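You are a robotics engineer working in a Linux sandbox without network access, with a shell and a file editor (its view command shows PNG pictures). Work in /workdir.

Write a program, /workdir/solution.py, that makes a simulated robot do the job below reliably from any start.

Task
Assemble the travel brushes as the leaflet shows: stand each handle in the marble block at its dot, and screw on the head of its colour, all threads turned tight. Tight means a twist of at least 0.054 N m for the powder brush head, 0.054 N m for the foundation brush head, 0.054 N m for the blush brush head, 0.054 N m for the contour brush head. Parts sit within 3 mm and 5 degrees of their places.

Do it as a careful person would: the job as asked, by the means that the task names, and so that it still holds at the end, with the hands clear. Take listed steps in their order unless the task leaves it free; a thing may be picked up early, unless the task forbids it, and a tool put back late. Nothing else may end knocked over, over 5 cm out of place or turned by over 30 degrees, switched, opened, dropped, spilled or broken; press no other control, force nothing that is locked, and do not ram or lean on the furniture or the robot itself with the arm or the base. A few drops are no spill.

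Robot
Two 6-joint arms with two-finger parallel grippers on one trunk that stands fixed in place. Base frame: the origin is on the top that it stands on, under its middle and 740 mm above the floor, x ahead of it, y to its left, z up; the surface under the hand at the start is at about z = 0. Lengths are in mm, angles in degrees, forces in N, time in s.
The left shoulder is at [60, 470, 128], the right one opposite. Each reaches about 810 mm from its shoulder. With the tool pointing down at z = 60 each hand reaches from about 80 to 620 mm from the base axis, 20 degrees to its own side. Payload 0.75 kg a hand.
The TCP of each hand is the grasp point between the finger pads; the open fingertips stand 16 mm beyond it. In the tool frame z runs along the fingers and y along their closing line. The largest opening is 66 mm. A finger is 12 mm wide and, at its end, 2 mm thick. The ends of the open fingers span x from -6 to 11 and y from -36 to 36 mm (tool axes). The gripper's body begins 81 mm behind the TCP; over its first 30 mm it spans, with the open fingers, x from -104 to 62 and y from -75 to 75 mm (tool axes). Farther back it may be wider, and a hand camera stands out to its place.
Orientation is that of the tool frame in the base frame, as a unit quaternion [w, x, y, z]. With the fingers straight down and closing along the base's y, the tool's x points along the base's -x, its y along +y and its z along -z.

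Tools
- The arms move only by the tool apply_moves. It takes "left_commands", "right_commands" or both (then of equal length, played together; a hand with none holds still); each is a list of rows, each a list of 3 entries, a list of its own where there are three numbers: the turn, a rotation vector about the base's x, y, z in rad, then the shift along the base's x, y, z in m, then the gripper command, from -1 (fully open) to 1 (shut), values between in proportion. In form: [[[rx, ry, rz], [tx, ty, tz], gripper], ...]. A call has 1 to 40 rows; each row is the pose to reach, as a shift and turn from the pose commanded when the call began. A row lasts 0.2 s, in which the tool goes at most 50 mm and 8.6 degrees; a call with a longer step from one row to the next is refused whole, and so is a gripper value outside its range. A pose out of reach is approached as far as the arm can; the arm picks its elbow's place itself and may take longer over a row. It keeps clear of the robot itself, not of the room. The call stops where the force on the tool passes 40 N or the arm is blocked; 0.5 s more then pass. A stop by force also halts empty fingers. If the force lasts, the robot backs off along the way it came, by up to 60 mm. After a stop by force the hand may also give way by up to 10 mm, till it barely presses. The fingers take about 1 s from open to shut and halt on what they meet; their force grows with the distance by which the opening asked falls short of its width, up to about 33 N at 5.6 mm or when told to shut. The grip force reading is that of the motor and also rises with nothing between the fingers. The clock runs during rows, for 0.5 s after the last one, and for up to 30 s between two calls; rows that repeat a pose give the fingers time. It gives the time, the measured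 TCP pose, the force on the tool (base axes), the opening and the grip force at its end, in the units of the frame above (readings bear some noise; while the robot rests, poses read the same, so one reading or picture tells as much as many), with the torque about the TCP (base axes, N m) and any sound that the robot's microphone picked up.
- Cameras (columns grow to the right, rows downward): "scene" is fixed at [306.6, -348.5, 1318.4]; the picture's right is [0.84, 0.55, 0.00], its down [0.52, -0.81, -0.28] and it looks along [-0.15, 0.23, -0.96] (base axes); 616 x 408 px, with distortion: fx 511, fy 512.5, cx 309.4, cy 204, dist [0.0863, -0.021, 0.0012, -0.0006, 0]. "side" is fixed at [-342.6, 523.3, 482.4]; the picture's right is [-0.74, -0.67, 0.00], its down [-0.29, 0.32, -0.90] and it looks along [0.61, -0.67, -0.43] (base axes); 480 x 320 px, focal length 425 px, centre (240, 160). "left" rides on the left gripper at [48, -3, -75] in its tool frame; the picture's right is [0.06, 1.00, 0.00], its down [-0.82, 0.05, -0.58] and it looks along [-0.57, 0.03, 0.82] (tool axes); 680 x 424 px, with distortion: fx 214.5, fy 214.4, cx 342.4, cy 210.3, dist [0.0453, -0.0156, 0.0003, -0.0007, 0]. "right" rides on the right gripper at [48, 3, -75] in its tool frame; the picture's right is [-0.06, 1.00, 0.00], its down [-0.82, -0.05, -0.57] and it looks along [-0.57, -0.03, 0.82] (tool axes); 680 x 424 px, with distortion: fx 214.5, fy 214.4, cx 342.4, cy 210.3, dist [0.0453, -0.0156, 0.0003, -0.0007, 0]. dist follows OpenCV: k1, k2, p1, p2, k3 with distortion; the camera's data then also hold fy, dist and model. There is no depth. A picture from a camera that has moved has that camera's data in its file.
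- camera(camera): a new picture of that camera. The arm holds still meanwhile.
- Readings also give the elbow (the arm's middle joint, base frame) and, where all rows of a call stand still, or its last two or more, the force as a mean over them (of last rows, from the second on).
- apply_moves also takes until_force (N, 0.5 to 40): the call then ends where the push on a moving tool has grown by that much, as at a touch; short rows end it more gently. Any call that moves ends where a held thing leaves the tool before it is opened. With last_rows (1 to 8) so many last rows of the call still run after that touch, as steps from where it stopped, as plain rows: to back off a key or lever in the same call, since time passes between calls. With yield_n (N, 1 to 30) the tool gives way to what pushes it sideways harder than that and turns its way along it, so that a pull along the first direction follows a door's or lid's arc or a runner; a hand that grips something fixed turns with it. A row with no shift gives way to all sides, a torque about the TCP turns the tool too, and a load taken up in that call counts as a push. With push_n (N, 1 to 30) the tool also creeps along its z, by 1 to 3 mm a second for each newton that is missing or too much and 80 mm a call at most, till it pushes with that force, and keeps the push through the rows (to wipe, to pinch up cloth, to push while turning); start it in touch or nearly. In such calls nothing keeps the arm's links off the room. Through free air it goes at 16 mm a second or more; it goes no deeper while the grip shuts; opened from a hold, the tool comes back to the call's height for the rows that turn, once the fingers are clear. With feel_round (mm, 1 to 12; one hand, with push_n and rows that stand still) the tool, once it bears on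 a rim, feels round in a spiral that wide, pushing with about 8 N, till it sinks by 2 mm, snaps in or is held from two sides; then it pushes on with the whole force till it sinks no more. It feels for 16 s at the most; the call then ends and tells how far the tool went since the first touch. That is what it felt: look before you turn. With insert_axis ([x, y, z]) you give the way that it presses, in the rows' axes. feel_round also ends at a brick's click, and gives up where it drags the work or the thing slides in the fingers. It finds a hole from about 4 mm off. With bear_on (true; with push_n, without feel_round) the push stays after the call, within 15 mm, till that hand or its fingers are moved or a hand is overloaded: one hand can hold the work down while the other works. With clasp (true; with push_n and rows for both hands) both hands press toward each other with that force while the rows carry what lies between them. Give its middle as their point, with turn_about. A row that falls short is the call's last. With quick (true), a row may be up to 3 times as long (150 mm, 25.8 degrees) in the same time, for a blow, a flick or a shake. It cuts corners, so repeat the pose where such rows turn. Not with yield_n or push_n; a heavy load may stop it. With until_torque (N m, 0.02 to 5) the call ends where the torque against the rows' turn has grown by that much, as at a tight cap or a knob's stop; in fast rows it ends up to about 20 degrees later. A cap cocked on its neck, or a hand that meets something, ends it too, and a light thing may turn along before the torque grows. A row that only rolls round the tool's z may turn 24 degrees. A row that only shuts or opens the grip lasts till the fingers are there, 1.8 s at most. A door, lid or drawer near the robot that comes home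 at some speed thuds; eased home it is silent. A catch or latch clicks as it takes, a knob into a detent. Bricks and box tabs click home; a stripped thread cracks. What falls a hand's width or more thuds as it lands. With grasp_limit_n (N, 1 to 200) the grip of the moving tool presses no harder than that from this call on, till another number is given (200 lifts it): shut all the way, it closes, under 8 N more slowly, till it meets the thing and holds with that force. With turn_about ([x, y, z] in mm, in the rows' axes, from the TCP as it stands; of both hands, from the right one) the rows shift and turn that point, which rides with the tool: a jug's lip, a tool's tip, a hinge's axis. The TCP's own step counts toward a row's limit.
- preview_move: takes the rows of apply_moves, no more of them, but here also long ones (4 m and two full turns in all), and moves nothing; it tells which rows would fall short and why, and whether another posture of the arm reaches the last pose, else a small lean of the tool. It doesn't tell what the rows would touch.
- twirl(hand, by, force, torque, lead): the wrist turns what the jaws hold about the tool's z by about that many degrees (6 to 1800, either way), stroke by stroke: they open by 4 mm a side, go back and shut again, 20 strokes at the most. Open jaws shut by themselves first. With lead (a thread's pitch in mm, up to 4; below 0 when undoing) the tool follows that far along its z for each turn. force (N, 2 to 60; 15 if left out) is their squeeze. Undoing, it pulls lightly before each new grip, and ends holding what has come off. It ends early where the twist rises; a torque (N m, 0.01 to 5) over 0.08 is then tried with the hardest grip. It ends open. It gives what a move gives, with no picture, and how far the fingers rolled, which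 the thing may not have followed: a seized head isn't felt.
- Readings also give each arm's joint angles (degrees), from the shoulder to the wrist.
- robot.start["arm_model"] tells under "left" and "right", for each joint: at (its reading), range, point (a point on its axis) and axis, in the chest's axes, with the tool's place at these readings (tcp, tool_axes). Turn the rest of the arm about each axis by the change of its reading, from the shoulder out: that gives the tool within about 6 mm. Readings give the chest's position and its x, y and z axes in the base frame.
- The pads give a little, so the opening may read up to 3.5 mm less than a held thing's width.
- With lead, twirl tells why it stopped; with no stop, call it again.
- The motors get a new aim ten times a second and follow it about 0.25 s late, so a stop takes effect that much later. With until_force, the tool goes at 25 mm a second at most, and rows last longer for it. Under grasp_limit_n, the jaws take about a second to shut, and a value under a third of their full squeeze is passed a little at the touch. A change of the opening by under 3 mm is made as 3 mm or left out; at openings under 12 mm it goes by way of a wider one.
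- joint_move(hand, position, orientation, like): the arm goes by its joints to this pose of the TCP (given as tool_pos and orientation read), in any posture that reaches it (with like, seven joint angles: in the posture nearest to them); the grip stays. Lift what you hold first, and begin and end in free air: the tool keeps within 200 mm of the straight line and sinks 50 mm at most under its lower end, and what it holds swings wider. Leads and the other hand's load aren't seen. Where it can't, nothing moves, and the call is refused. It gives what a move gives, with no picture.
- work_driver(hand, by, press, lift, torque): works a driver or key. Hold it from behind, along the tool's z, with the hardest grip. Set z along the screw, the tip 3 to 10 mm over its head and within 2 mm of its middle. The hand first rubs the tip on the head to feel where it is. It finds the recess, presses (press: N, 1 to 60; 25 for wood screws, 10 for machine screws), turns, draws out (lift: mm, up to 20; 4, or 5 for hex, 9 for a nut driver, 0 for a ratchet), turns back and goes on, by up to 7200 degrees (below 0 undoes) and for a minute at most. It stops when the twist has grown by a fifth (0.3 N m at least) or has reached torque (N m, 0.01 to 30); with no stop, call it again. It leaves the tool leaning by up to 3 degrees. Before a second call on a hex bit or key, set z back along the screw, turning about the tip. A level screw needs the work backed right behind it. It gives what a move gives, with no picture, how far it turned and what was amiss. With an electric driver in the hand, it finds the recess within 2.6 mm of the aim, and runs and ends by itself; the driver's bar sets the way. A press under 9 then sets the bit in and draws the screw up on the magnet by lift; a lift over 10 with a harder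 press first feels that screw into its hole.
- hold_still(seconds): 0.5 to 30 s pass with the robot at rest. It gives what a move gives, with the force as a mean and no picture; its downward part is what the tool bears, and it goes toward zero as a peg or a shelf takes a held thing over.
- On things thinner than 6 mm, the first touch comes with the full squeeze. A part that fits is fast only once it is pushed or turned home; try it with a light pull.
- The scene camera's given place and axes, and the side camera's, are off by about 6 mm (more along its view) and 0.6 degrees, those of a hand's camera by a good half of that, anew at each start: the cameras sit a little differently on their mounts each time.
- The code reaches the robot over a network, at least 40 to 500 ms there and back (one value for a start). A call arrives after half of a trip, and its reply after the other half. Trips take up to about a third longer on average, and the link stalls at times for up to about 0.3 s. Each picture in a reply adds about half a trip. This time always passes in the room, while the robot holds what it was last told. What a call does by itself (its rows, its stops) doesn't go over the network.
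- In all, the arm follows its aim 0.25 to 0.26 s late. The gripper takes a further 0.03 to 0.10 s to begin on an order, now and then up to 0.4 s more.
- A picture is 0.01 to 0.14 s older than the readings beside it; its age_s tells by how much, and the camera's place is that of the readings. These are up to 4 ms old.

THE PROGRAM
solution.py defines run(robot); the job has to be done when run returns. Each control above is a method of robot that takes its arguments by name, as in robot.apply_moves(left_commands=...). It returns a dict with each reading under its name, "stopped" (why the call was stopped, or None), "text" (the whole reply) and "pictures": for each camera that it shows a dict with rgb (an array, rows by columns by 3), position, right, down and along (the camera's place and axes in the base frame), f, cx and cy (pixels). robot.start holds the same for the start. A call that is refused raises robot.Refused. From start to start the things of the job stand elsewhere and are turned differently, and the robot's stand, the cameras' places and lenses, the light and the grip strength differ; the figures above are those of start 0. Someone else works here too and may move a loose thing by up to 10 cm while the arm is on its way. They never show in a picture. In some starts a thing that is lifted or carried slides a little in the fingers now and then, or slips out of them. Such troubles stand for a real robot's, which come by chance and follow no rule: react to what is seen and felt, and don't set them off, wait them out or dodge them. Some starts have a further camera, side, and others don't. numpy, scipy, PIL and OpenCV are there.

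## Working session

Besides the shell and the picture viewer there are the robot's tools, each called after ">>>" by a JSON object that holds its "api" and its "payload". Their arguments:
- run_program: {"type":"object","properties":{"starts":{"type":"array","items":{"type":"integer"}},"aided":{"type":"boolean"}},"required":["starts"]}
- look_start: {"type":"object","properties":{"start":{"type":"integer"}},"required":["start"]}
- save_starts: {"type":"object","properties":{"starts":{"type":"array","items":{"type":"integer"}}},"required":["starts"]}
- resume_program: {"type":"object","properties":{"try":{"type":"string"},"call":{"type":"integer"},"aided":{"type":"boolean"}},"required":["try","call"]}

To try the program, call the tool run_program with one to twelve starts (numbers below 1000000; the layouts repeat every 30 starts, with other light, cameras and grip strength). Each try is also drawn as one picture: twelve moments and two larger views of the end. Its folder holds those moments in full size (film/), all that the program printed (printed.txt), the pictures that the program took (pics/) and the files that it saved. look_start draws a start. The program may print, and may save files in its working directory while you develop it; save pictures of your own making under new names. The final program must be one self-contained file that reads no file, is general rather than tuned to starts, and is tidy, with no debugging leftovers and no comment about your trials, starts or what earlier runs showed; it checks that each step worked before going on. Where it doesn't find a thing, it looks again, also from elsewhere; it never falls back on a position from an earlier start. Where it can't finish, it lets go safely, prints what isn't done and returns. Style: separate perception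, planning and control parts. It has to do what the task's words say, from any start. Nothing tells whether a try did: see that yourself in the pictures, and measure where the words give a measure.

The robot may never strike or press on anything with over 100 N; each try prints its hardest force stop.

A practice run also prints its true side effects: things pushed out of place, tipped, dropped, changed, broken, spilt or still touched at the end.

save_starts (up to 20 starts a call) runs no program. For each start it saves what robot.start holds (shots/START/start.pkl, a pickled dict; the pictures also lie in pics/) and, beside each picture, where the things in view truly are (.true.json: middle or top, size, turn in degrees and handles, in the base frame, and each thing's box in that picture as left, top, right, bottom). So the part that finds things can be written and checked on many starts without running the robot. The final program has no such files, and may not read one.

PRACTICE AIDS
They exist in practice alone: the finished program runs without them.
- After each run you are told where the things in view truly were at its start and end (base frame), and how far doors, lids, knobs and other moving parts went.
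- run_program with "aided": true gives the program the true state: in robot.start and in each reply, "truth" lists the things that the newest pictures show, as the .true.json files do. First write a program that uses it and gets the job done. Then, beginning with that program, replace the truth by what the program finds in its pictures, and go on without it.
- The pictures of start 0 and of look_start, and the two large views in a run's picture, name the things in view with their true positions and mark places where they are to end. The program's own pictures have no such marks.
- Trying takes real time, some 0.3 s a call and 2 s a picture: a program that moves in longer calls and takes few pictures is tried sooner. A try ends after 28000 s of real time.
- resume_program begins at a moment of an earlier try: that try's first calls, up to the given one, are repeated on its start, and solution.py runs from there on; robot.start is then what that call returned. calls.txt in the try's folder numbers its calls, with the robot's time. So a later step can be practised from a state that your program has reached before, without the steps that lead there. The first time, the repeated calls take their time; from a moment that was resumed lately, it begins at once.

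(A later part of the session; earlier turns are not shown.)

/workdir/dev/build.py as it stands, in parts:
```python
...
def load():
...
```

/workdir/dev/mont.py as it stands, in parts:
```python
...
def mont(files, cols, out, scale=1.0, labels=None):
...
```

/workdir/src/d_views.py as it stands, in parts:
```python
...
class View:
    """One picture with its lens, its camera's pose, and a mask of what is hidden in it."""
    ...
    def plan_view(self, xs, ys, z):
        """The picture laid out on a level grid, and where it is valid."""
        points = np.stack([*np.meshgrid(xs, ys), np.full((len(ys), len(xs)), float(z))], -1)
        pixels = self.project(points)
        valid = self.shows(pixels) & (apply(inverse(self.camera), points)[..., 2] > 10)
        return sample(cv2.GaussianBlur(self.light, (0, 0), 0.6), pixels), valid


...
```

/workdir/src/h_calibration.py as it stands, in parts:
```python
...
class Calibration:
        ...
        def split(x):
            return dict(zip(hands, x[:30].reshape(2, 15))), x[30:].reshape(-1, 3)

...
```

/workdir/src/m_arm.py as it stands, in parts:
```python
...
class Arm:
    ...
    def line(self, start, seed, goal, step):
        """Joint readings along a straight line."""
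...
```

View /workdir/start0/pics/000_scene.png

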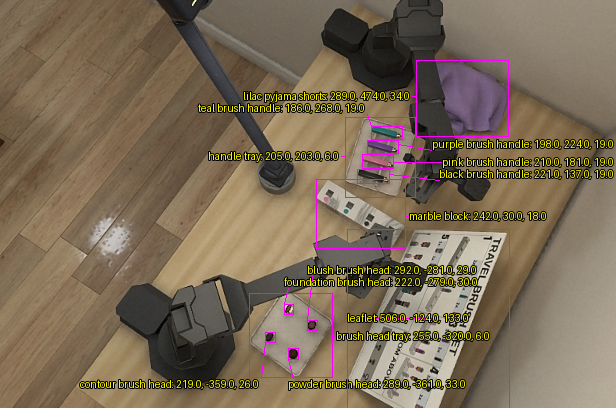

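>>> {"api": "run_program", "payload": {"starts": [0], "aided": true}}

```text
start 0: the program ran to its end; ended at 139 s after 85 calls; force stops 0; side effects: br teal is still touched; br left is still touched; br black is still touched; picture: runs/008_start0/film.png
truly, at the start (base frame, mm): marble block middle [242.0, 30.0, 18.0], turned 1.0 degrees; pink brush handle middle [210.0, 181.0, 19.0], turned -75.0 degrees; teal brush handle middle [186.0, 268.0, 19.0], turned -75.0 degrees; black brush handle middle [221.0, 137.0, 19.0], turned -75.0 degrees; purple brush handle middle [198.0, 224.0, 19.0], turned -75.0 degrees; powder brush head middle [289.0, -361.0, 33.0], turned -91.0 degrees; foundation brush head middle [222.0, -279.0, 30.0], turned -91.0 degrees; blush brush head middle [292.0, -281.0, 29.0], turned -91.0 degrees; contour brush head middle [219.0, -359.0, 26.0], turned -91.0 degrees; leaflet middle [506.0, -124.0, 133.0], turned -84.0 degrees; handle tray middle [205.0, 203.0, 6.0], turned -75.0 degrees; brush head tray middle [255.0, -320.0, 6.0], turned -91.0 degrees; lilac pyjama shorts middle [289.0, 474.0, 34.0], its own corners (two of the hem, then the upper outer ends) [[279.0, 428.0, 1.0], [408.0, 437.0, 1.0], [408.0, 541.0, 5.0], [259.0, 567.0, 2.0]], the middle of its top edge [365.0, 494.0, 1.0], 18% lying open
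truly, at the end (base frame, mm): marble block middle [242.0, 31.0, 18.0], turned 0.0 degrees; pink brush handle middle [210.0, 183.0, 19.0], turned -80.0 degrees; teal brush handle middle [235.0, -92.0, 222.0], turned -179.0 degrees; black brush handle middle [218.0, 167.0, 19.0], turned -81.0 degrees; purple brush handle middle [198.0, 224.0, 19.0], turned -75.0 degrees; powder brush head middle [289.0, -361.0, 33.0], turned -91.0 degrees; foundation brush head middle [222.0, -279.0, 30.0], turned -91.0 degrees; blush brush head middle [292.0, -281.0, 29.0], turned -91.0 degrees; contour brush head middle [219.0, -359.0, 26.0], turned -91.0 degrees; handle tray middle [205.0, 203.0, 6.0], turned -75.0 degrees; leaflet middle [506.0, -124.0, 133.0], turned -84.0 degrees; brush head tray middle [255.0, -320.0, 6.0], turned -91.0 degrees; lilac pyjama shorts middle [289.0, 474.0, 34.0], its own corners (two of the hem, then the upper outer ends) [[279.0, 428.0, 1.0], [408.0, 437.0, 1.0], [408.0, 541.0, 5.0], [259.0, 567.0, 2.0]], the middle of its top edge [365.0, 494.0, 1.0], 18% lying open
```

View /workdir/runs/008_start0/film.png

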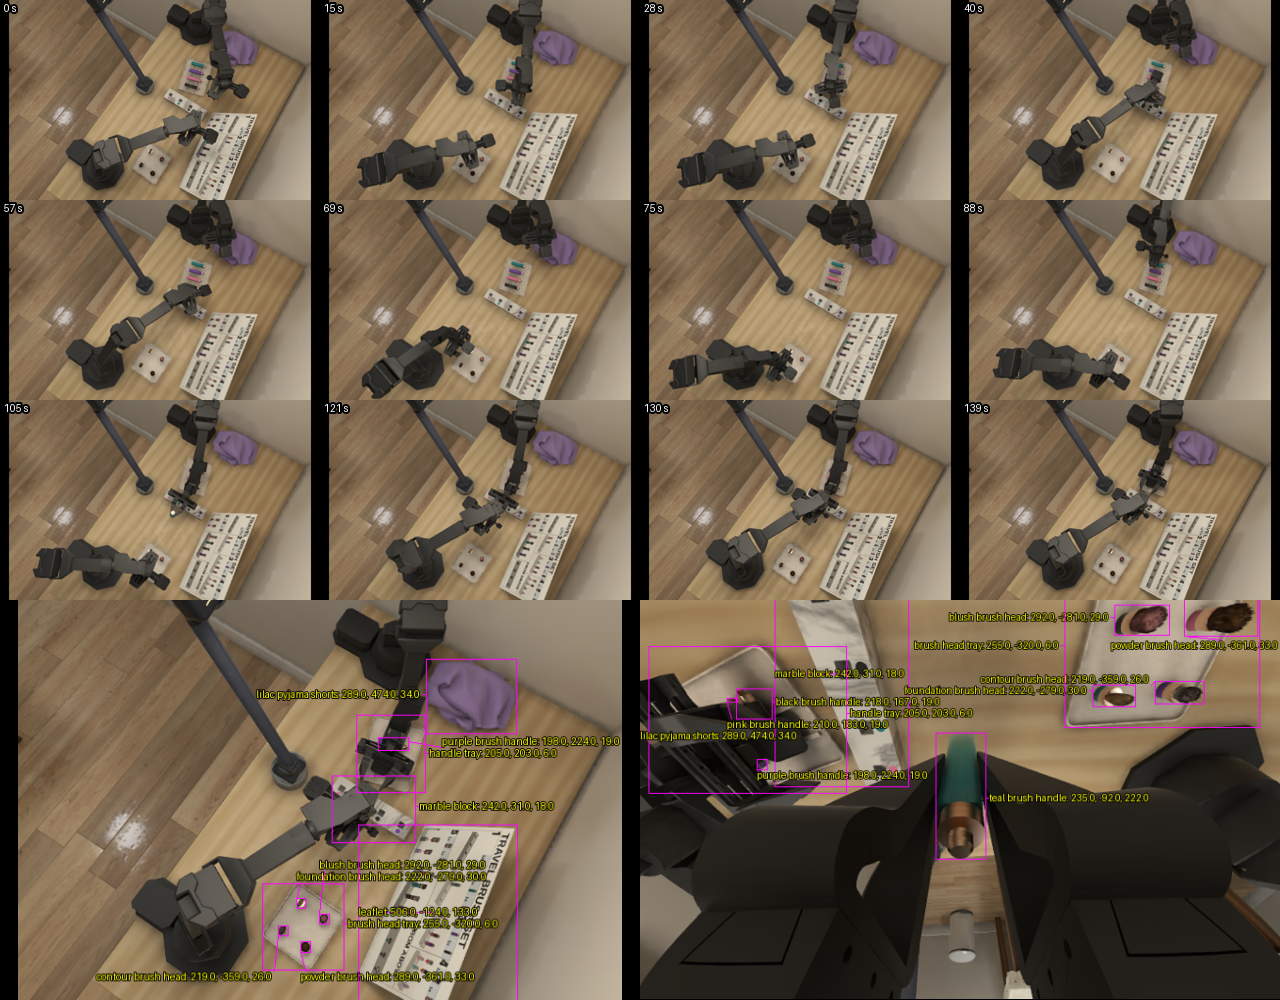

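```bash
cd /workdir/runs/008_start0 && ls . pics | head -120 | tr '\n' ' '; cat log.txt
```

```text
.: calls.txt film film.png log.txt pics printed.txt solution.py v001.pkl v002.pkl v003.pkl v004.pkl v005.pkl v006.pkl v007.pkl v008.pkl v009.pkl v010.pkl v011.pkl v012.pkl v013.pkl v014.pkl v015.pkl v016.pkl v017.pkl v018.pkl v019.pkl v020.pkl v021.pkl v022.pkl v023.pkl v024.pkl v025.pkl v026.pkl v027.pkl v028.pkl v029.pkl v030.pkl v031.pkl v032.pkl v033.pkl  pics: 000_left.json 000_left.png 000_right.json 000_right.png 000_scene.json 000_scene.png 000_side.json 000_side.png 003_left.json 003_left.png 004_right.json 004_right.png 007_left.json 007_left.png 009_left.json 009_left.png 012_left.json 012_left.png 015_left.json 015_left.png 017_left.json 017_left.png 020_left.json 020_left.png 025_right.json 025_right.png 028_right.json 028_right.png 030_right.json 030_right.png 033_right.json 033_right.png 035_right.json 035_right.png 038_right.json 038_right.png 043_right.json 043_right.png 045_right.json 045_right.png 048_right.json 048_right.png 050_right.json 050_right.png 053_right.json 053_right.png 057_left.json 057_left.png 061_left.json 061_left.png 065_left.json 065_left.png 068_left.json 068_left.png 070_left.json 070_left.png 079_left.json 079_left.png 081_right.json 081_right.png 084_right.json 084_right.png 087_right.json 087_right.png 088_left.json 088_left.png 092_right.json 092_right.png 093_left.json 093_left.png 094_scene.json 094_scene.png 095_side.json 095_side.png 097_right.json 097_right.png 100_left.json 4  fingers 0.99 [ 45.69  -3.03 -78.07]
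4  fingers 1.0 [ 45.7    3.48 -73.32]
8   view 1 left [239.8  148.16 203.94] 66.0
8  block (184, 0.97, array([234.96,  23.19,  43.78]))
11   view 2 left [235.6   60.84 179.05] 66.0
11  block (150, 0.97, array([229.57,  28.42,  36.4 ]))
15   view 3 left [263.32  58.5  156.36] 66.0
15  block (176, 0.91, array([233.75,  25.23,  41.97]))
21   view 4 left [203.24  56.82 154.74] 66.0
21  block (145, 0.93, array([230.41,  33.88,  30.34]))
25   view 5 left [212.38  62.31 117.22] 66.0
25  block (165, 0.92, array([241.31,  37.33,  32.17]))
28   view 6 left [232.31  65.38 131.91] 66.0
28  block (182, 0.95, array([233.56,  30.27,  36.21]))
28  calibration [array([-0.  ,  0.22, -0.16, -4.58, -0.29, -0.22, -0.01,  0.01, -0.13, -0.15, -0.04,  0.16]), array([ 0., -0., -0., -0.,  0., -0.,  0., -0.,  0., -0., -0., -0.])] [[255.08  36.6    0.03]] [0.4  0.6  0.87 0.53 0.4  0.51]
37   view 7 right [ 244.51 -112.54  205.03] 66.0
37  block (197, 1.0, array([245.1 ,  19.01,  29.67]))
40   view 8 right [254.28  -1.45 171.44] 66.0
40  block (185, 0.96, array([245.33,  16.87,  35.08]))
44   view 9 right [284.13   1.01 150.78] 66.0
44  block (177, 0.94, array([243.83,  21.38,  36.72]))
50   view 10 right [224.     1.93 146.46] 66.0
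50  block (132, 0.88, array([245.81,  15.32,  34.09]))
54   view 11 right [232.71  -2.8  107.95] 66.0
54  block (162, 0.9, array([246.39,  17.99,  29.72]))
57   view 12 right [252.29  -4.51 124.88] 66.0
57  block (158, 0.91, array([246.82,  18.67,  34.78]))
57  calibration [array([ 0.65,  0.11, -0.05, -4.58, -0.32, -0.33, -0.01,  0.01, -0.15, -0.13, -0.03,  0.15]), array([ 0.37,  0.87, -0.14, -0.56, -3.38, -8.49, -0.1 ,  0.02, -0.11, -0.14, -0.09,  0.33])] [[249.95  34.76   0.02]] [0.37 0.61 0.87 0.53 0.44 0.51 0.78 0.72 0.63 1.   0.91 0.69]
66  swing right [ 46.4  -27.84 131.2    0.6   79.46  55.22] [-0.09 -0.89 -0.22 -0.04 -0.02  0.3 ]
66   view 13 right [ 201.38 -317.31  149.88] 66.0
68   view 14 right [ 195.07 -277.15   75.36] 66.0
71   view 15 right [ 193.49 -356.79   74.48] 66.0
73   view 16 right [ 266.94 -282.03   75.54] 66.0
75   view 17 right [ 264.21 -360.25   74.71] 66.0
82  swing left [  63.01  -22.55  125.84    4.53   76.97 -101.05] [ 0.76 -0.71 -0.11  0.14  0.   -0.25]
82   view 18 left [166.39 261.79 158.93] 66.0
85   settle left [ 0.56  1.3  -1.67  0.41  0.21  0.24]
86   settle left [ 0.52  0.15 -0.75  0.06  0.09  0.1 ]
87   settle left [ 0.03  0.23 -0.66  0.16  0.11 -0.08]
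87   view 19 left [163.61 260.96  64.65] 38.0
90   settle left [ 0.83  0.4  -0.88  0.6   0.04  0.19]
91   settle left [ 0.26  0.22 -0.27  0.26 -0.12  0.08]
91   view 20 left [163.39 261.17  29.33] 38.0
93  grip 14.8 33.6
93   view 21 left [163.61 261.04  29.48] 14.8
96  STOPPED left stopped in row 8 (left hand): the arm was blocked (upper arm on something outside); the commanded pose is now the measured one time: 95.7
left_tool_pos: [153.6, 256.5, 189.9]
left_orientation: [-0.004, 0.989, 0.142, -0.03]
left_contact_force: [2.1, -4.7, 3.5]
left_torque: [0.18, -0.01, -0.01]
left_opening: 14.8
left_finger_force: 33.3
left_joint angles: [63.7, -22.4, 0.0, 119.8, 3.1, 84.1, -100.4]
left_elbow: [33.9, 523.1, 428.0]
right_tool_pos: [253.7, -365.3, 203.5]
right_orientation: [-0.022, 0.078, 0.997, -0.008]
right_contact_force: [-2.7, -0.7, -2.5]
right_torque: [0.08, -0.23, 0.0]
right_opening: 66.0
right_finger_force: 0.0
right_joint angles: [27.9, -24.4, 0.0, 118.8, 0.6, 88.3, 36.7]
right_elbow: [-2.0, -502.9, 426.0]
left joints allow a turn about the tool's z of: [70.0, -270.0]
the left upper arm leant on something, up to 50 N
chest position: [0.2, 0.1, 128.0]
chest axes: [[1.0, 0.0, 0.0], [0.0, 1.0, 0.0001], [0.0, -0.0001, 1.0]]
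hardest press of base, trunk or arm so far: 49 N
stops so far: 1
stopped in row 8 (left hand): the arm was blocked (upper arm on something outside); the commanded pose is now the measured one
96   view 22 left [162.73 259.58 181.53] 14.8
106  swing left [ 62.2   17.52 107.23 142.63  43.28  33.59] [-1.12 -4.72 -3.44 -7.64 -4.01  7.47]
106   settle left [ 0.51  0.44 42.02 -0.26 -1.25 -1.93]
107   settle left [-0.6  -0.67 40.41  0.76 -0.54 -2.95]
108   settle left [-2.08 -0.89 39.73  0.94 -0.55 -3.41]
110   settle left [-2.84 -1.64 40.4   0.66 -0.17 -3.28]
111   view 23 left [243.64 -78.95 186.45] 14.8
111  handle [[ -0.07  -1.     0.   244.66]
 [  1.    -0.07   0.02 -88.84]
 [ -0.02   0.01   1.   167.12]
 [  0.     0.     0.     1.  ]]
114  swing right [ 59.78   2.66  77.79   0.6  102.68  68.61] [-0.01 -0.05 -0.72  0.11  0.55  0.07]
114   view 24 right [ 244.23 -146.32  275.01] 43.9
121  swing right [  59.79    2.62   77.84    0.53  102.62 -111.39] [-0.12 -0.93 -0.07 -0.16 -0.21 -0.37]
121   view 25 right [ 244.59 -147.02  274.78] 43.9
123   settle right [-0.06  0.28 -1.85 -0.23 -0.11  0.02]
124   settle right [-0.17 -0.03  0.74  0.3  -0.32  0.01]
124   view 26 right [245.64 -87.34 272.75] 43.9
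124   view 27 left [244.58 -78.34 190.55] 14.8
127   settle right [-0.64 -1.38  0.87  0.05 -0.13  0.  ]
129   settle right [ 0.06 -0.09  0.49  0.34 -0.21 -0.06]
129   view 28 right [245.71 -87.23 227.74] 43.9
129   view 29 left [244.53 -78.19 191.49] 14.8
132  grip 15.2
132   view 30 right [246.51 -89.68 228.6 ] 15.2
136   view 31 left [237.73 -39.22 165.83] 43.8
136   view 32 right [245.55 -88.57 229.35] 15.2
139   view 33 left [226.53  59.78 145.18] 43.8
```

```bash
cd /workdir && ls runs/008_start0/film && cat runs/008_start0/calls.txt | sed -n 50,75p | cut -c1-200; cat runs/008_start0/printed.txt | head -20; cat dev/mont.py
```

```text
00_0s.png
01_15s.png
02_28s.png
03_40s.png
04_57s.png
05_69s.png
06_75s.png
07_88s.png
08_105s.png
09_121s.png
10_130s.png
11_139s.png
50 89.5 s apply_moves
51 90.7 s apply_moves
52 91.0 s camera
53 92.7 s apply_moves
54 93.1 s camera
55 95.7 s apply_moves
56 96.0 s camera
57 105.0 s apply_moves
58 106.1 s apply_moves
59 107.3 s apply_moves
60 108.5 s apply_moves
61 109.8 s apply_moves
62 111.0 s apply_moves
63 111.3 s camera
64 114.3 s apply_moves
65 114.6 s camera
66 121.0 s apply_moves
67 121.4 s camera
68 123.0 s apply_moves
69 124.3 s apply_moves
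70 124.6 s camera
71 125.2 s camera
72 127.4 s apply_moves
73 128.7 s apply_moves
74 129.0 s camera
75 129.6 s camera
import sys, cv2, numpy as np
def mont(files, cols, out, scale=1.0, labels=None):
    ims=[cv2.imread(f) if isinstance(f,str) else f for f in files]
    ims=[i for i in ims if i is not None]
    ims=[cv2.resize(i,None,fx=scale,fy=scale,interpolation=cv2.INTER_CUBIC if scale>1 else cv2.INTER_AREA) for i in ims]
    h=max(i.shape[0] for i in ims); w=max(i.shape[1] for i in ims)
    rows=(len(ims)+cols-1)//cols
    M=np.zeros((rows*h,cols*w,3),np.uint8)
    for k,i in enumerate(ims):
        r,c=divmod(k,cols); M[r*h:r*h+i.shape[0],c*w:c*w+i.shape[1]]=i
        if labels: cv2.putText(M,str(labels[k]),(c*w+4,r*h+16),0,0.55,(0,255,255),2)
    cv2.imwrite(out,M)
if __name__=='__main__':
    mont(sys.argv[4:],int(sys.argv[2]),sys.argv[1],float(sys.argv[3]),[f.split('/')[-1][:-4] for f in sys.argv[4:]])
```

```bash
cd /workdir && python3 -c "
import sys; sys.path.insert(0,'dev')
from mont import mont
import glob
fs=sorted(glob.glob('runs/008_start0/film/*'))
print(fs)
mont([f'shots/{i}/pics/000_scene.png' for i in (0,1,2,3,4,5)],3,'view/sc.png',0.9)
"
```

```text
['runs/008_start0/film/00_0s.png', 'runs/008_start0/film/01_15s.png', 'runs/008_start0/film/02_28s.png', 'runs/008_start0/film/03_40s.png', 'runs/008_start0/film/04_57s.png', 'runs/008_start0/film/05_69s.png', 'runs/008_start0/film/06_75s.png', 'runs/008_start0/film/07_88s.png', 'runs/008_start0/film/08_105s.png', 'runs/008_start0/film/09_121s.png', 'runs/008_start0/film/10_130s.png', 'runs/008_start0/film/11_139s.png']
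```

View /workdir/view/sc.png

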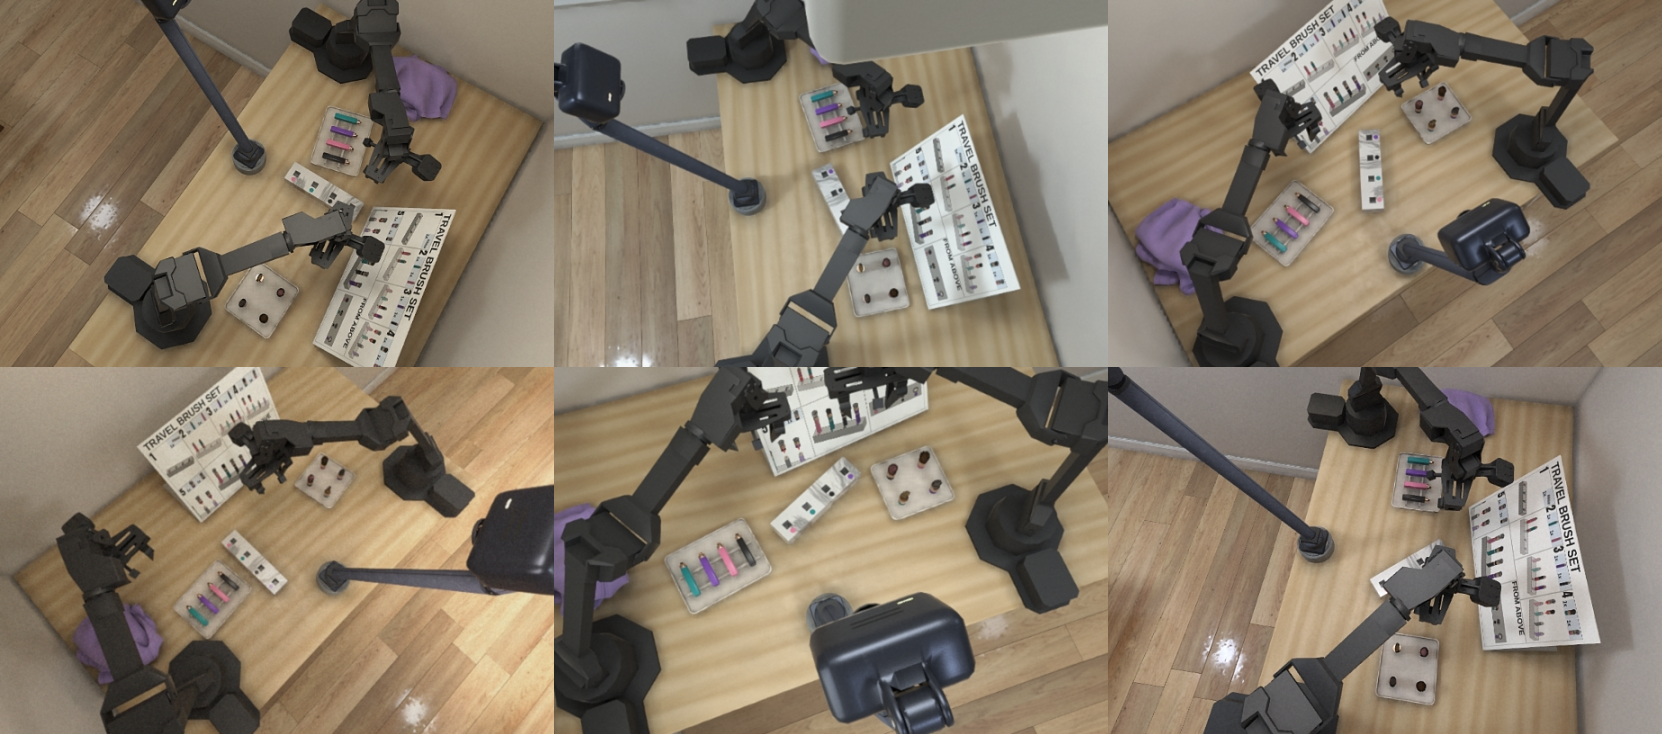

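View /workdir/runs/008_start0/film/07_88s.png

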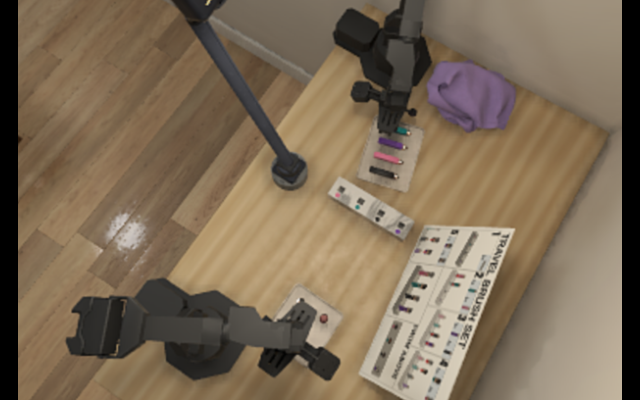

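```bash
cd /workdir && cat > dev/walls.py <<'E'
import sys; sys.path.insert(0,'dev')
import build,pickle,cv2,numpy as np
from mont import mont
g=build.load(); globals().update(g)
ims=[]
for s in range(30):
    d=pickle.load(open(f'shots/{s}/start.pkl','rb')); v=View(d['pictures']['scene'])
    xs=np.arange(-200,900,4.); ys=np.arange(-800,800,4.)
    P,ok=v.plan_view(xs,ys,0); im=(255*P**(1/2.2)*ok[...,None]).astype(np.uint8)[...,::-1].copy()
    for y in (600,-600): cv2.line(im,(0,int((y+800)/4)),(275,int((y+800)/4)),(0,0,255),1)
    cv2.line(im,(int((700+200)/4),0),(int(900/4),400),(0,0,255),1)
    ims.append(np.rot90(im[::-1]).copy())
mont(ims[:15],4,'view/w0.png',1,list(range(15))); mont(ims[15:],4,'view/w1.png',1,list(range(15,30)))
E
python3 dev/walls.py
```

```text
(no output)
```

View /workdir/view/w0.png

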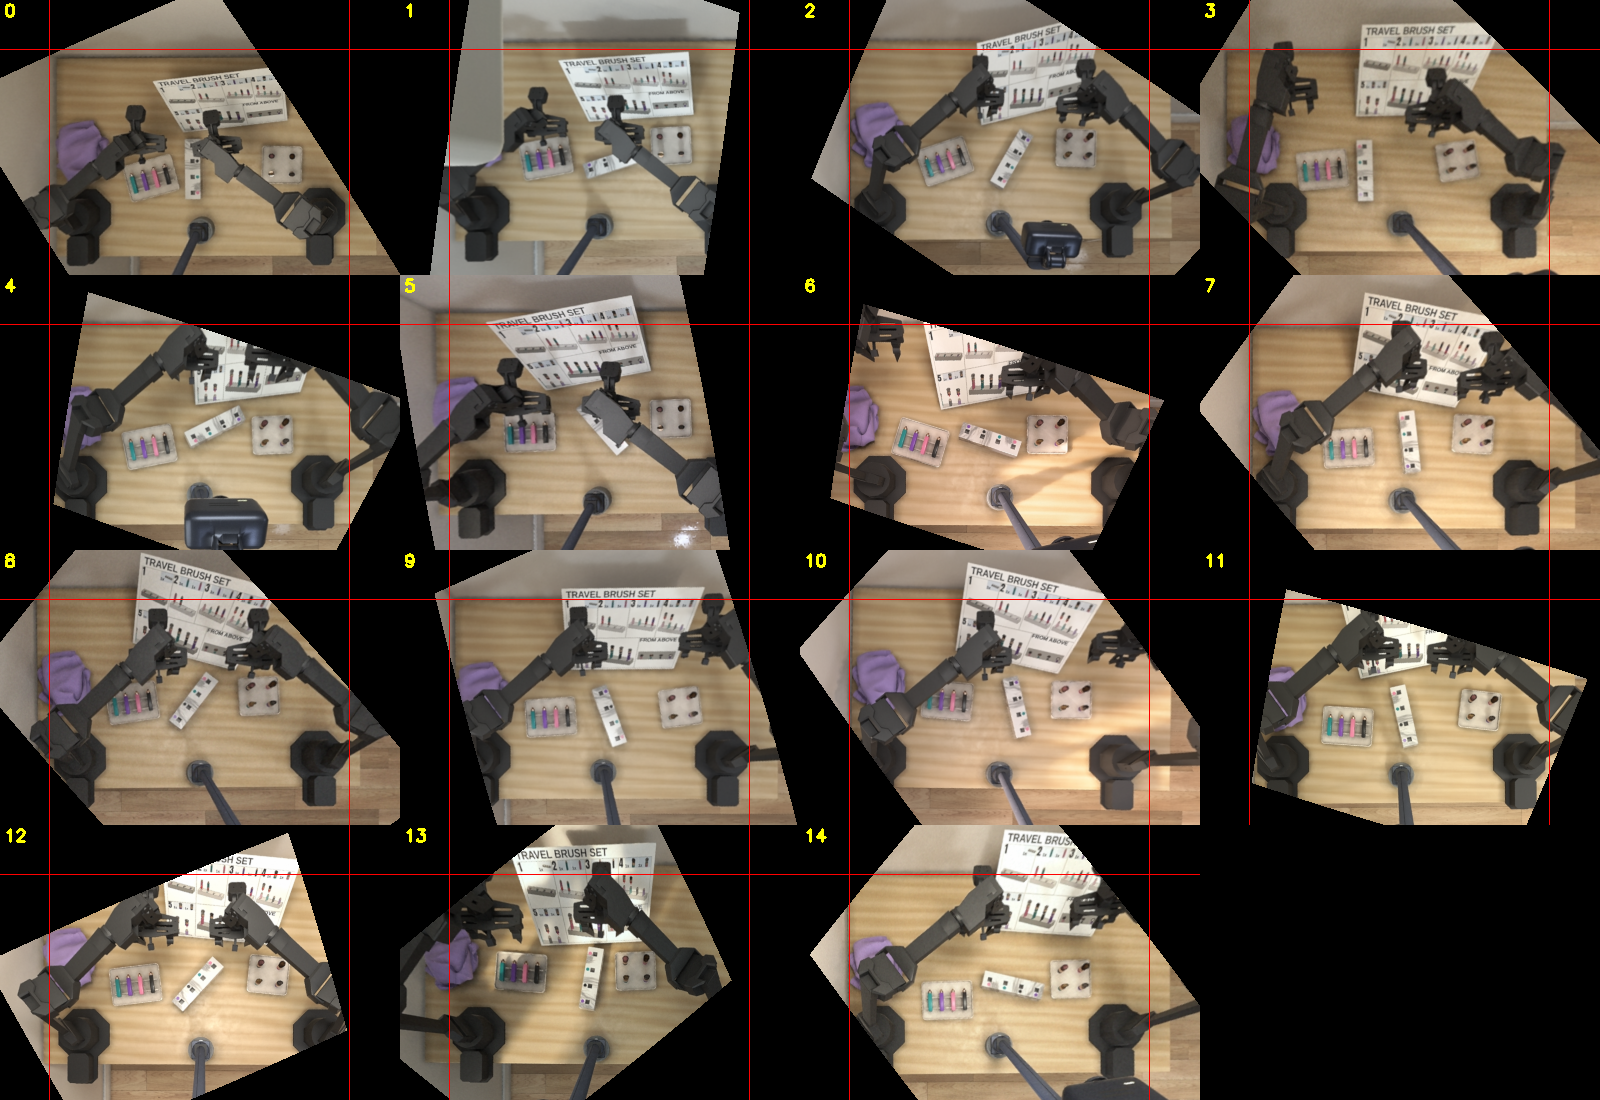

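View /workdir/view/w1.png

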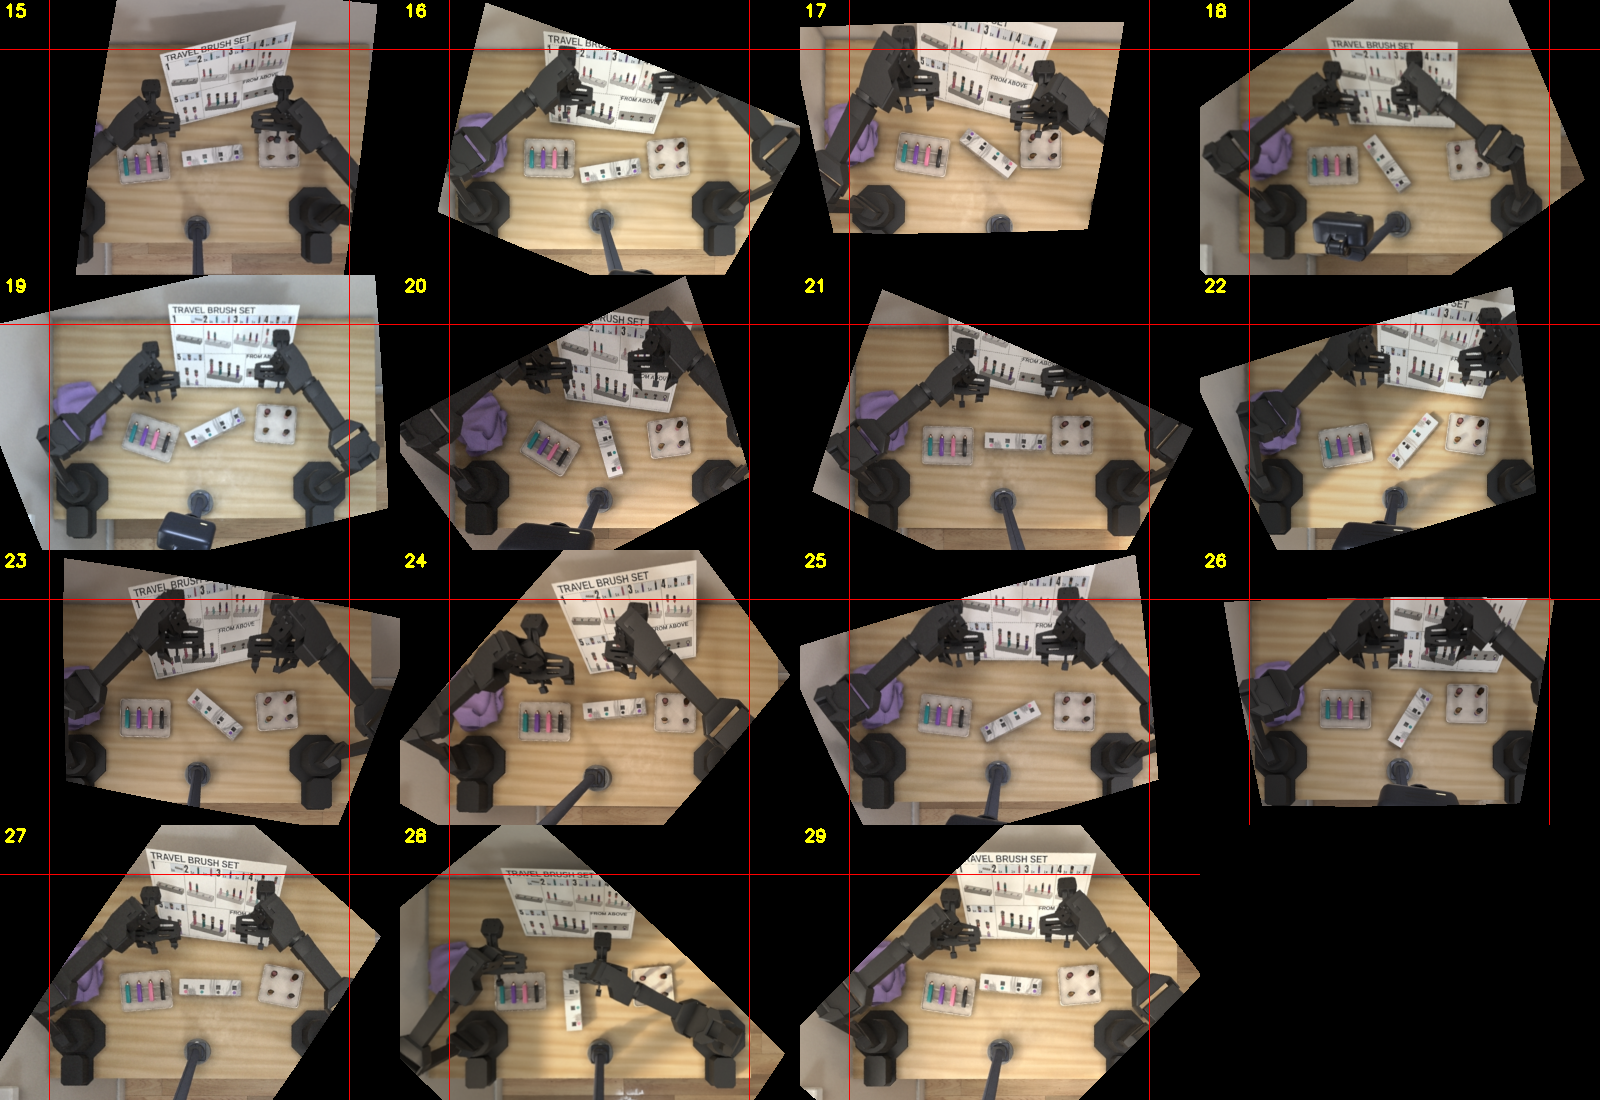

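```bash
cd /workdir && cat > /tmp/a.py <<'E'
import pickle,numpy as np,json
for s in range(30):
    d=pickle.load(open(f'shots/{s}/start.pkl','rb'))
    T={t['name']:t for t in json.load(open(f'shots/{s}/pics/000_scene.true.json'))['things']}
    t=T.get('teal brush handle',{})
    print(s,np.round(d['left_joint angles']).astype(int),np.round(d['left_elbow']).astype(int),np.round(d['left_tool_pos']).astype(int),np.round(d['right_joint angles']).astype(int),np.round(d['right_tool_pos']).astype(int),t.get('centre'),t.get('yaw'),'side' in d['pictures'])
E
python3 /tmp/a.py
```

```text
0 [ 53  22   0  55   0 104  52] [162 336 383] [338 106 252] [52 15  0 71  0 95 52] [ 328 -133  224] [186.0, 268.0, 19.0] -75.0 True
1 [ 54  27   0  53   0 101  54] [172 318 369] [344  83 223] [51 10  0 78  0 93 50] [ 319 -154  225] [260.0, 282.0, 19.0] -80.0 True
2 [53 23  0 59  0 99 53] [164 333 381] [340  98 224] [ 49   0   0  80   0 100  49] [ 292 -200  275] [228.0, 275.0, 19.0] -71.0 True
3 [ 20 -13   0  98   0  96  20] [ 50 473 434] [330 374 261] [ 63  36   0  36   0 108  63] [290 -15 223] [206.0, 372.0, 19.0] -84.0 True
4 [ 55  37   0  36   0 108  55] [190 283 332] [351  50 222] [ 50   6   0  73   0 101  50] [ 307 -178  276] [183.0, 263.0, 19.0] -79.0 True
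5 [53 21  0 62  0 98 53] [158 342 388] [338 107 224] [51 14  0 72  0 95 51] [ 328 -134  224] [262.0, 335.0, 19.0] -88.0 True
6 [16 -1  0 86  0 96 16] [110 455 429] [395 372 258] [ 63  35   0  34   0 112  62] [289 -28 248] [234.0, 375.0, 19.0] -107.0 True
7 [ 54  27   0  52   0 102  54] [172 316 367] [345  81 224] [50  8  0 80  0 92 50] [ 316 -161  225] [203.0, 275.0, 19.0] -86.0 True
8 [ 50   6   0  74   0 101  50] [119 400 420] [308 176 273] [53 22  0 60  0 98 53] [ 339 -101  224] [268.0, 327.0, 19.0] -82.0 True
9 [ 54  27   0  52   0 101  54] [172 317 368] [345  82 223] [32  3  0 87  0 91 32] [ 374 -271  226] [211.0, 273.0, 19.0] -86.0 True
10 [53 23  0 60  0 99 53] [163 334 382] [340  99 223] [35  3  0 81  0 96 34] [ 366 -258  255] [295.0, 273.0, 19.0] -95.0 True
11 [ 53  24   0  57   0 100  53] [166 328 377] [342  93 224] [51 12  0 75  0 94 51] [ 323 -145  225] [201.0, 279.0, 19.0] -94.0 True
12 [ 52  16   0  62   0 102  51] [147 360 400] [329 132 260] [53 22  0 60  0 98 53] [ 339 -100  224] [249.0, 329.0, 19.0] -83.0 True
13 [ 49  -2   0  76   0 107  49] [ 92 433 430] [280 218 315] [ 56  41   0  28   0 112  56] [352 -40 223] [305.0, 372.0, 19.0] -94.0 True
14 [52 19  0 65  0 97 52] [155 347 391] [336 113 223] [40  6  0 83  0 92 40] [ 357 -218  224] [179.0, 265.0, 19.0] -88.0 True
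15 [52 18  0 66  0 96 52] [152 352 395] [334 118 224] [40  4  0 86  0 91 40] [ 350 -230  224] [250.0, 280.0, 19.0] -84.0 True
16 [52 18  0 67  0 96 52] [151 354 396] [333 120 225] [41 10  0 78  0 93 41] [ 367 -200  226] [255.0, 273.0, 19.0] -91.0 True
17 [ 37  -5   0  79   0 106  37] [ 87 450 432] [314 276 315] [ 62  26   0  48   0 107  62] [284 -57 256] [291.0, 367.0, 19.0] -98.0 True
18 [51 10  0 78  0 93 50] [131 383 413] [319 154 225] [ 52  20   0  59   0 101  52] [ 336 -111  245] [234.0, 330.0, 19.0] -88.0 True
19 [52 19  0 64  0 97 52] [155 347 392] [336 113 225] [34  4  0 86  0 91 34] [ 374 -262  225] [281.0, 261.0, 19.0] -108.0 True
20 [52 17  0 68  0 96 52] [149 356 398] [332 124 224] [ 50   7   0  73   0 101  50] [ 310 -172  272] [243.0, 260.0, 19.0] -121.0 True
21 [51 13  0 74  0 94 51] [139 372 407] [325 141 223] [51 13  0 69  0 98 51] [ 325 -141  246] [217.0, 284.0, 19.0] -91.0 True
22 [ 54  30   0  48   0 103  54] [177 308 359] [347  72 224] [38 -2  0 83  0 99 38] [ 332 -255  272] [203.0, 262.0, 19.0] -81.0 True
23 [ 55  37   0  36   0 108  55] [189 283 333] [351  51 223] [ 49   0   0  80   0 101  49] [ 289 -205  283] [228.0, 277.0, 19.0] -91.0 True
24 [ 62  29   0  40   0 112  62] [154 297 362] [286  53 270] [50  4  0 78  0 99 49] [ 302 -186  268] [218.0, 281.0, 19.0] -91.0 True
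25 [53 22  0 60  0 98 53] [161 336 384] [339 101 224] [ 50   4   0  72   0 104  50] [ 299 -189  295] [238.0, 277.0, 19.0] -97.0 True
26 [ 61  24   0  47   0 110  61] [145 316 378] [281  70 276] [52 15  0 71  0 95 51] [ 328 -132  225] [248.0, 280.0, 19.0] -91.0 True
27 [ 54  27   0  53   0 101  54] [171 319 369] [345  84 222] [40  7  0 82  0 92 40] [ 360 -213  225] [229.0, 273.0, 19.0] -85.0 True
28 [38 -6  0 92  0 95 37] [ 84 452 432] [320 270 254] [ 64  39   0  32   0 110  63] [290  -9 223] [232.0, 384.0, 19.0] -88.0 True
29 [52 20  0 64  0 97 52] [156 346 391] [336 112 223] [41  8  0 80  0 92 41] [ 363 -208  223] [233.0, 273.0, 19.0] -98.0 True
```

```bash
cd /workdir
cat > dev/vm.py <<'E'
import sys; sys.path.insert(0,'/workdir/dev')
import build,cv2,numpy as np
from mont import mont
g=build.load()
run=sys.argv[1]; cols=int(sys.argv[2]); sc=float(sys.argv[3]); crop=None; ns=[]
for a in sys.argv[4:]:
    if ':' in a: crop=[int(x) for x in a.split(':')]
    else: ns.append(int(a))
ims=[g['load_view'](run,n).bgr for n in ns]
if crop: ims=[i[crop[1]:crop[3],crop[0]:crop[2]] for i in ims]
mont(ims,cols,'/workdir/view/m.png',sc,ns)
E
python3 dev/vm.py 008_start0 3 0.9 13 14 15 16 17 18 19 20 21
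```

```text
(no output)
```

View /workdir/view/m.png

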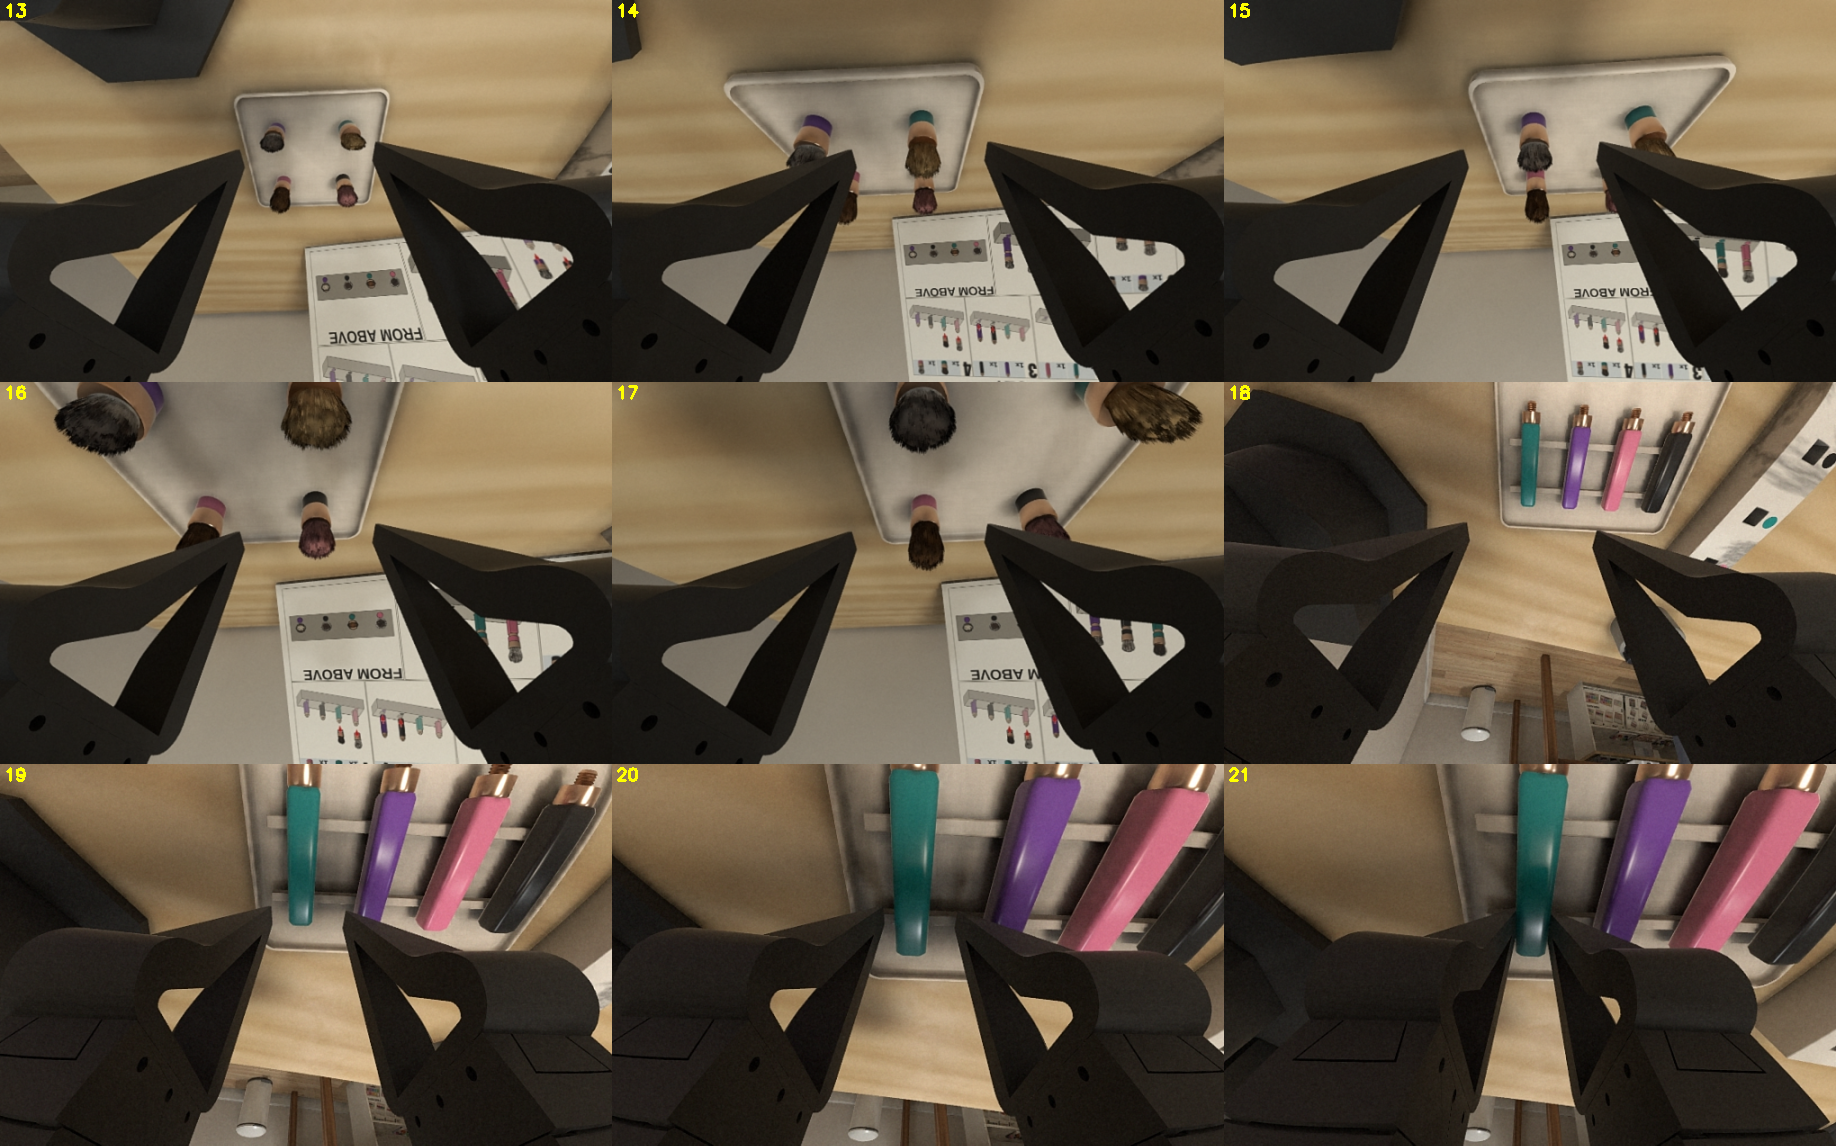

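```bash
cd /workdir && python3 dev/vm.py 008_start0 3 0.9 23 24 25 26 27 28 29 30 31 32 33
```

```text
(no output)
```

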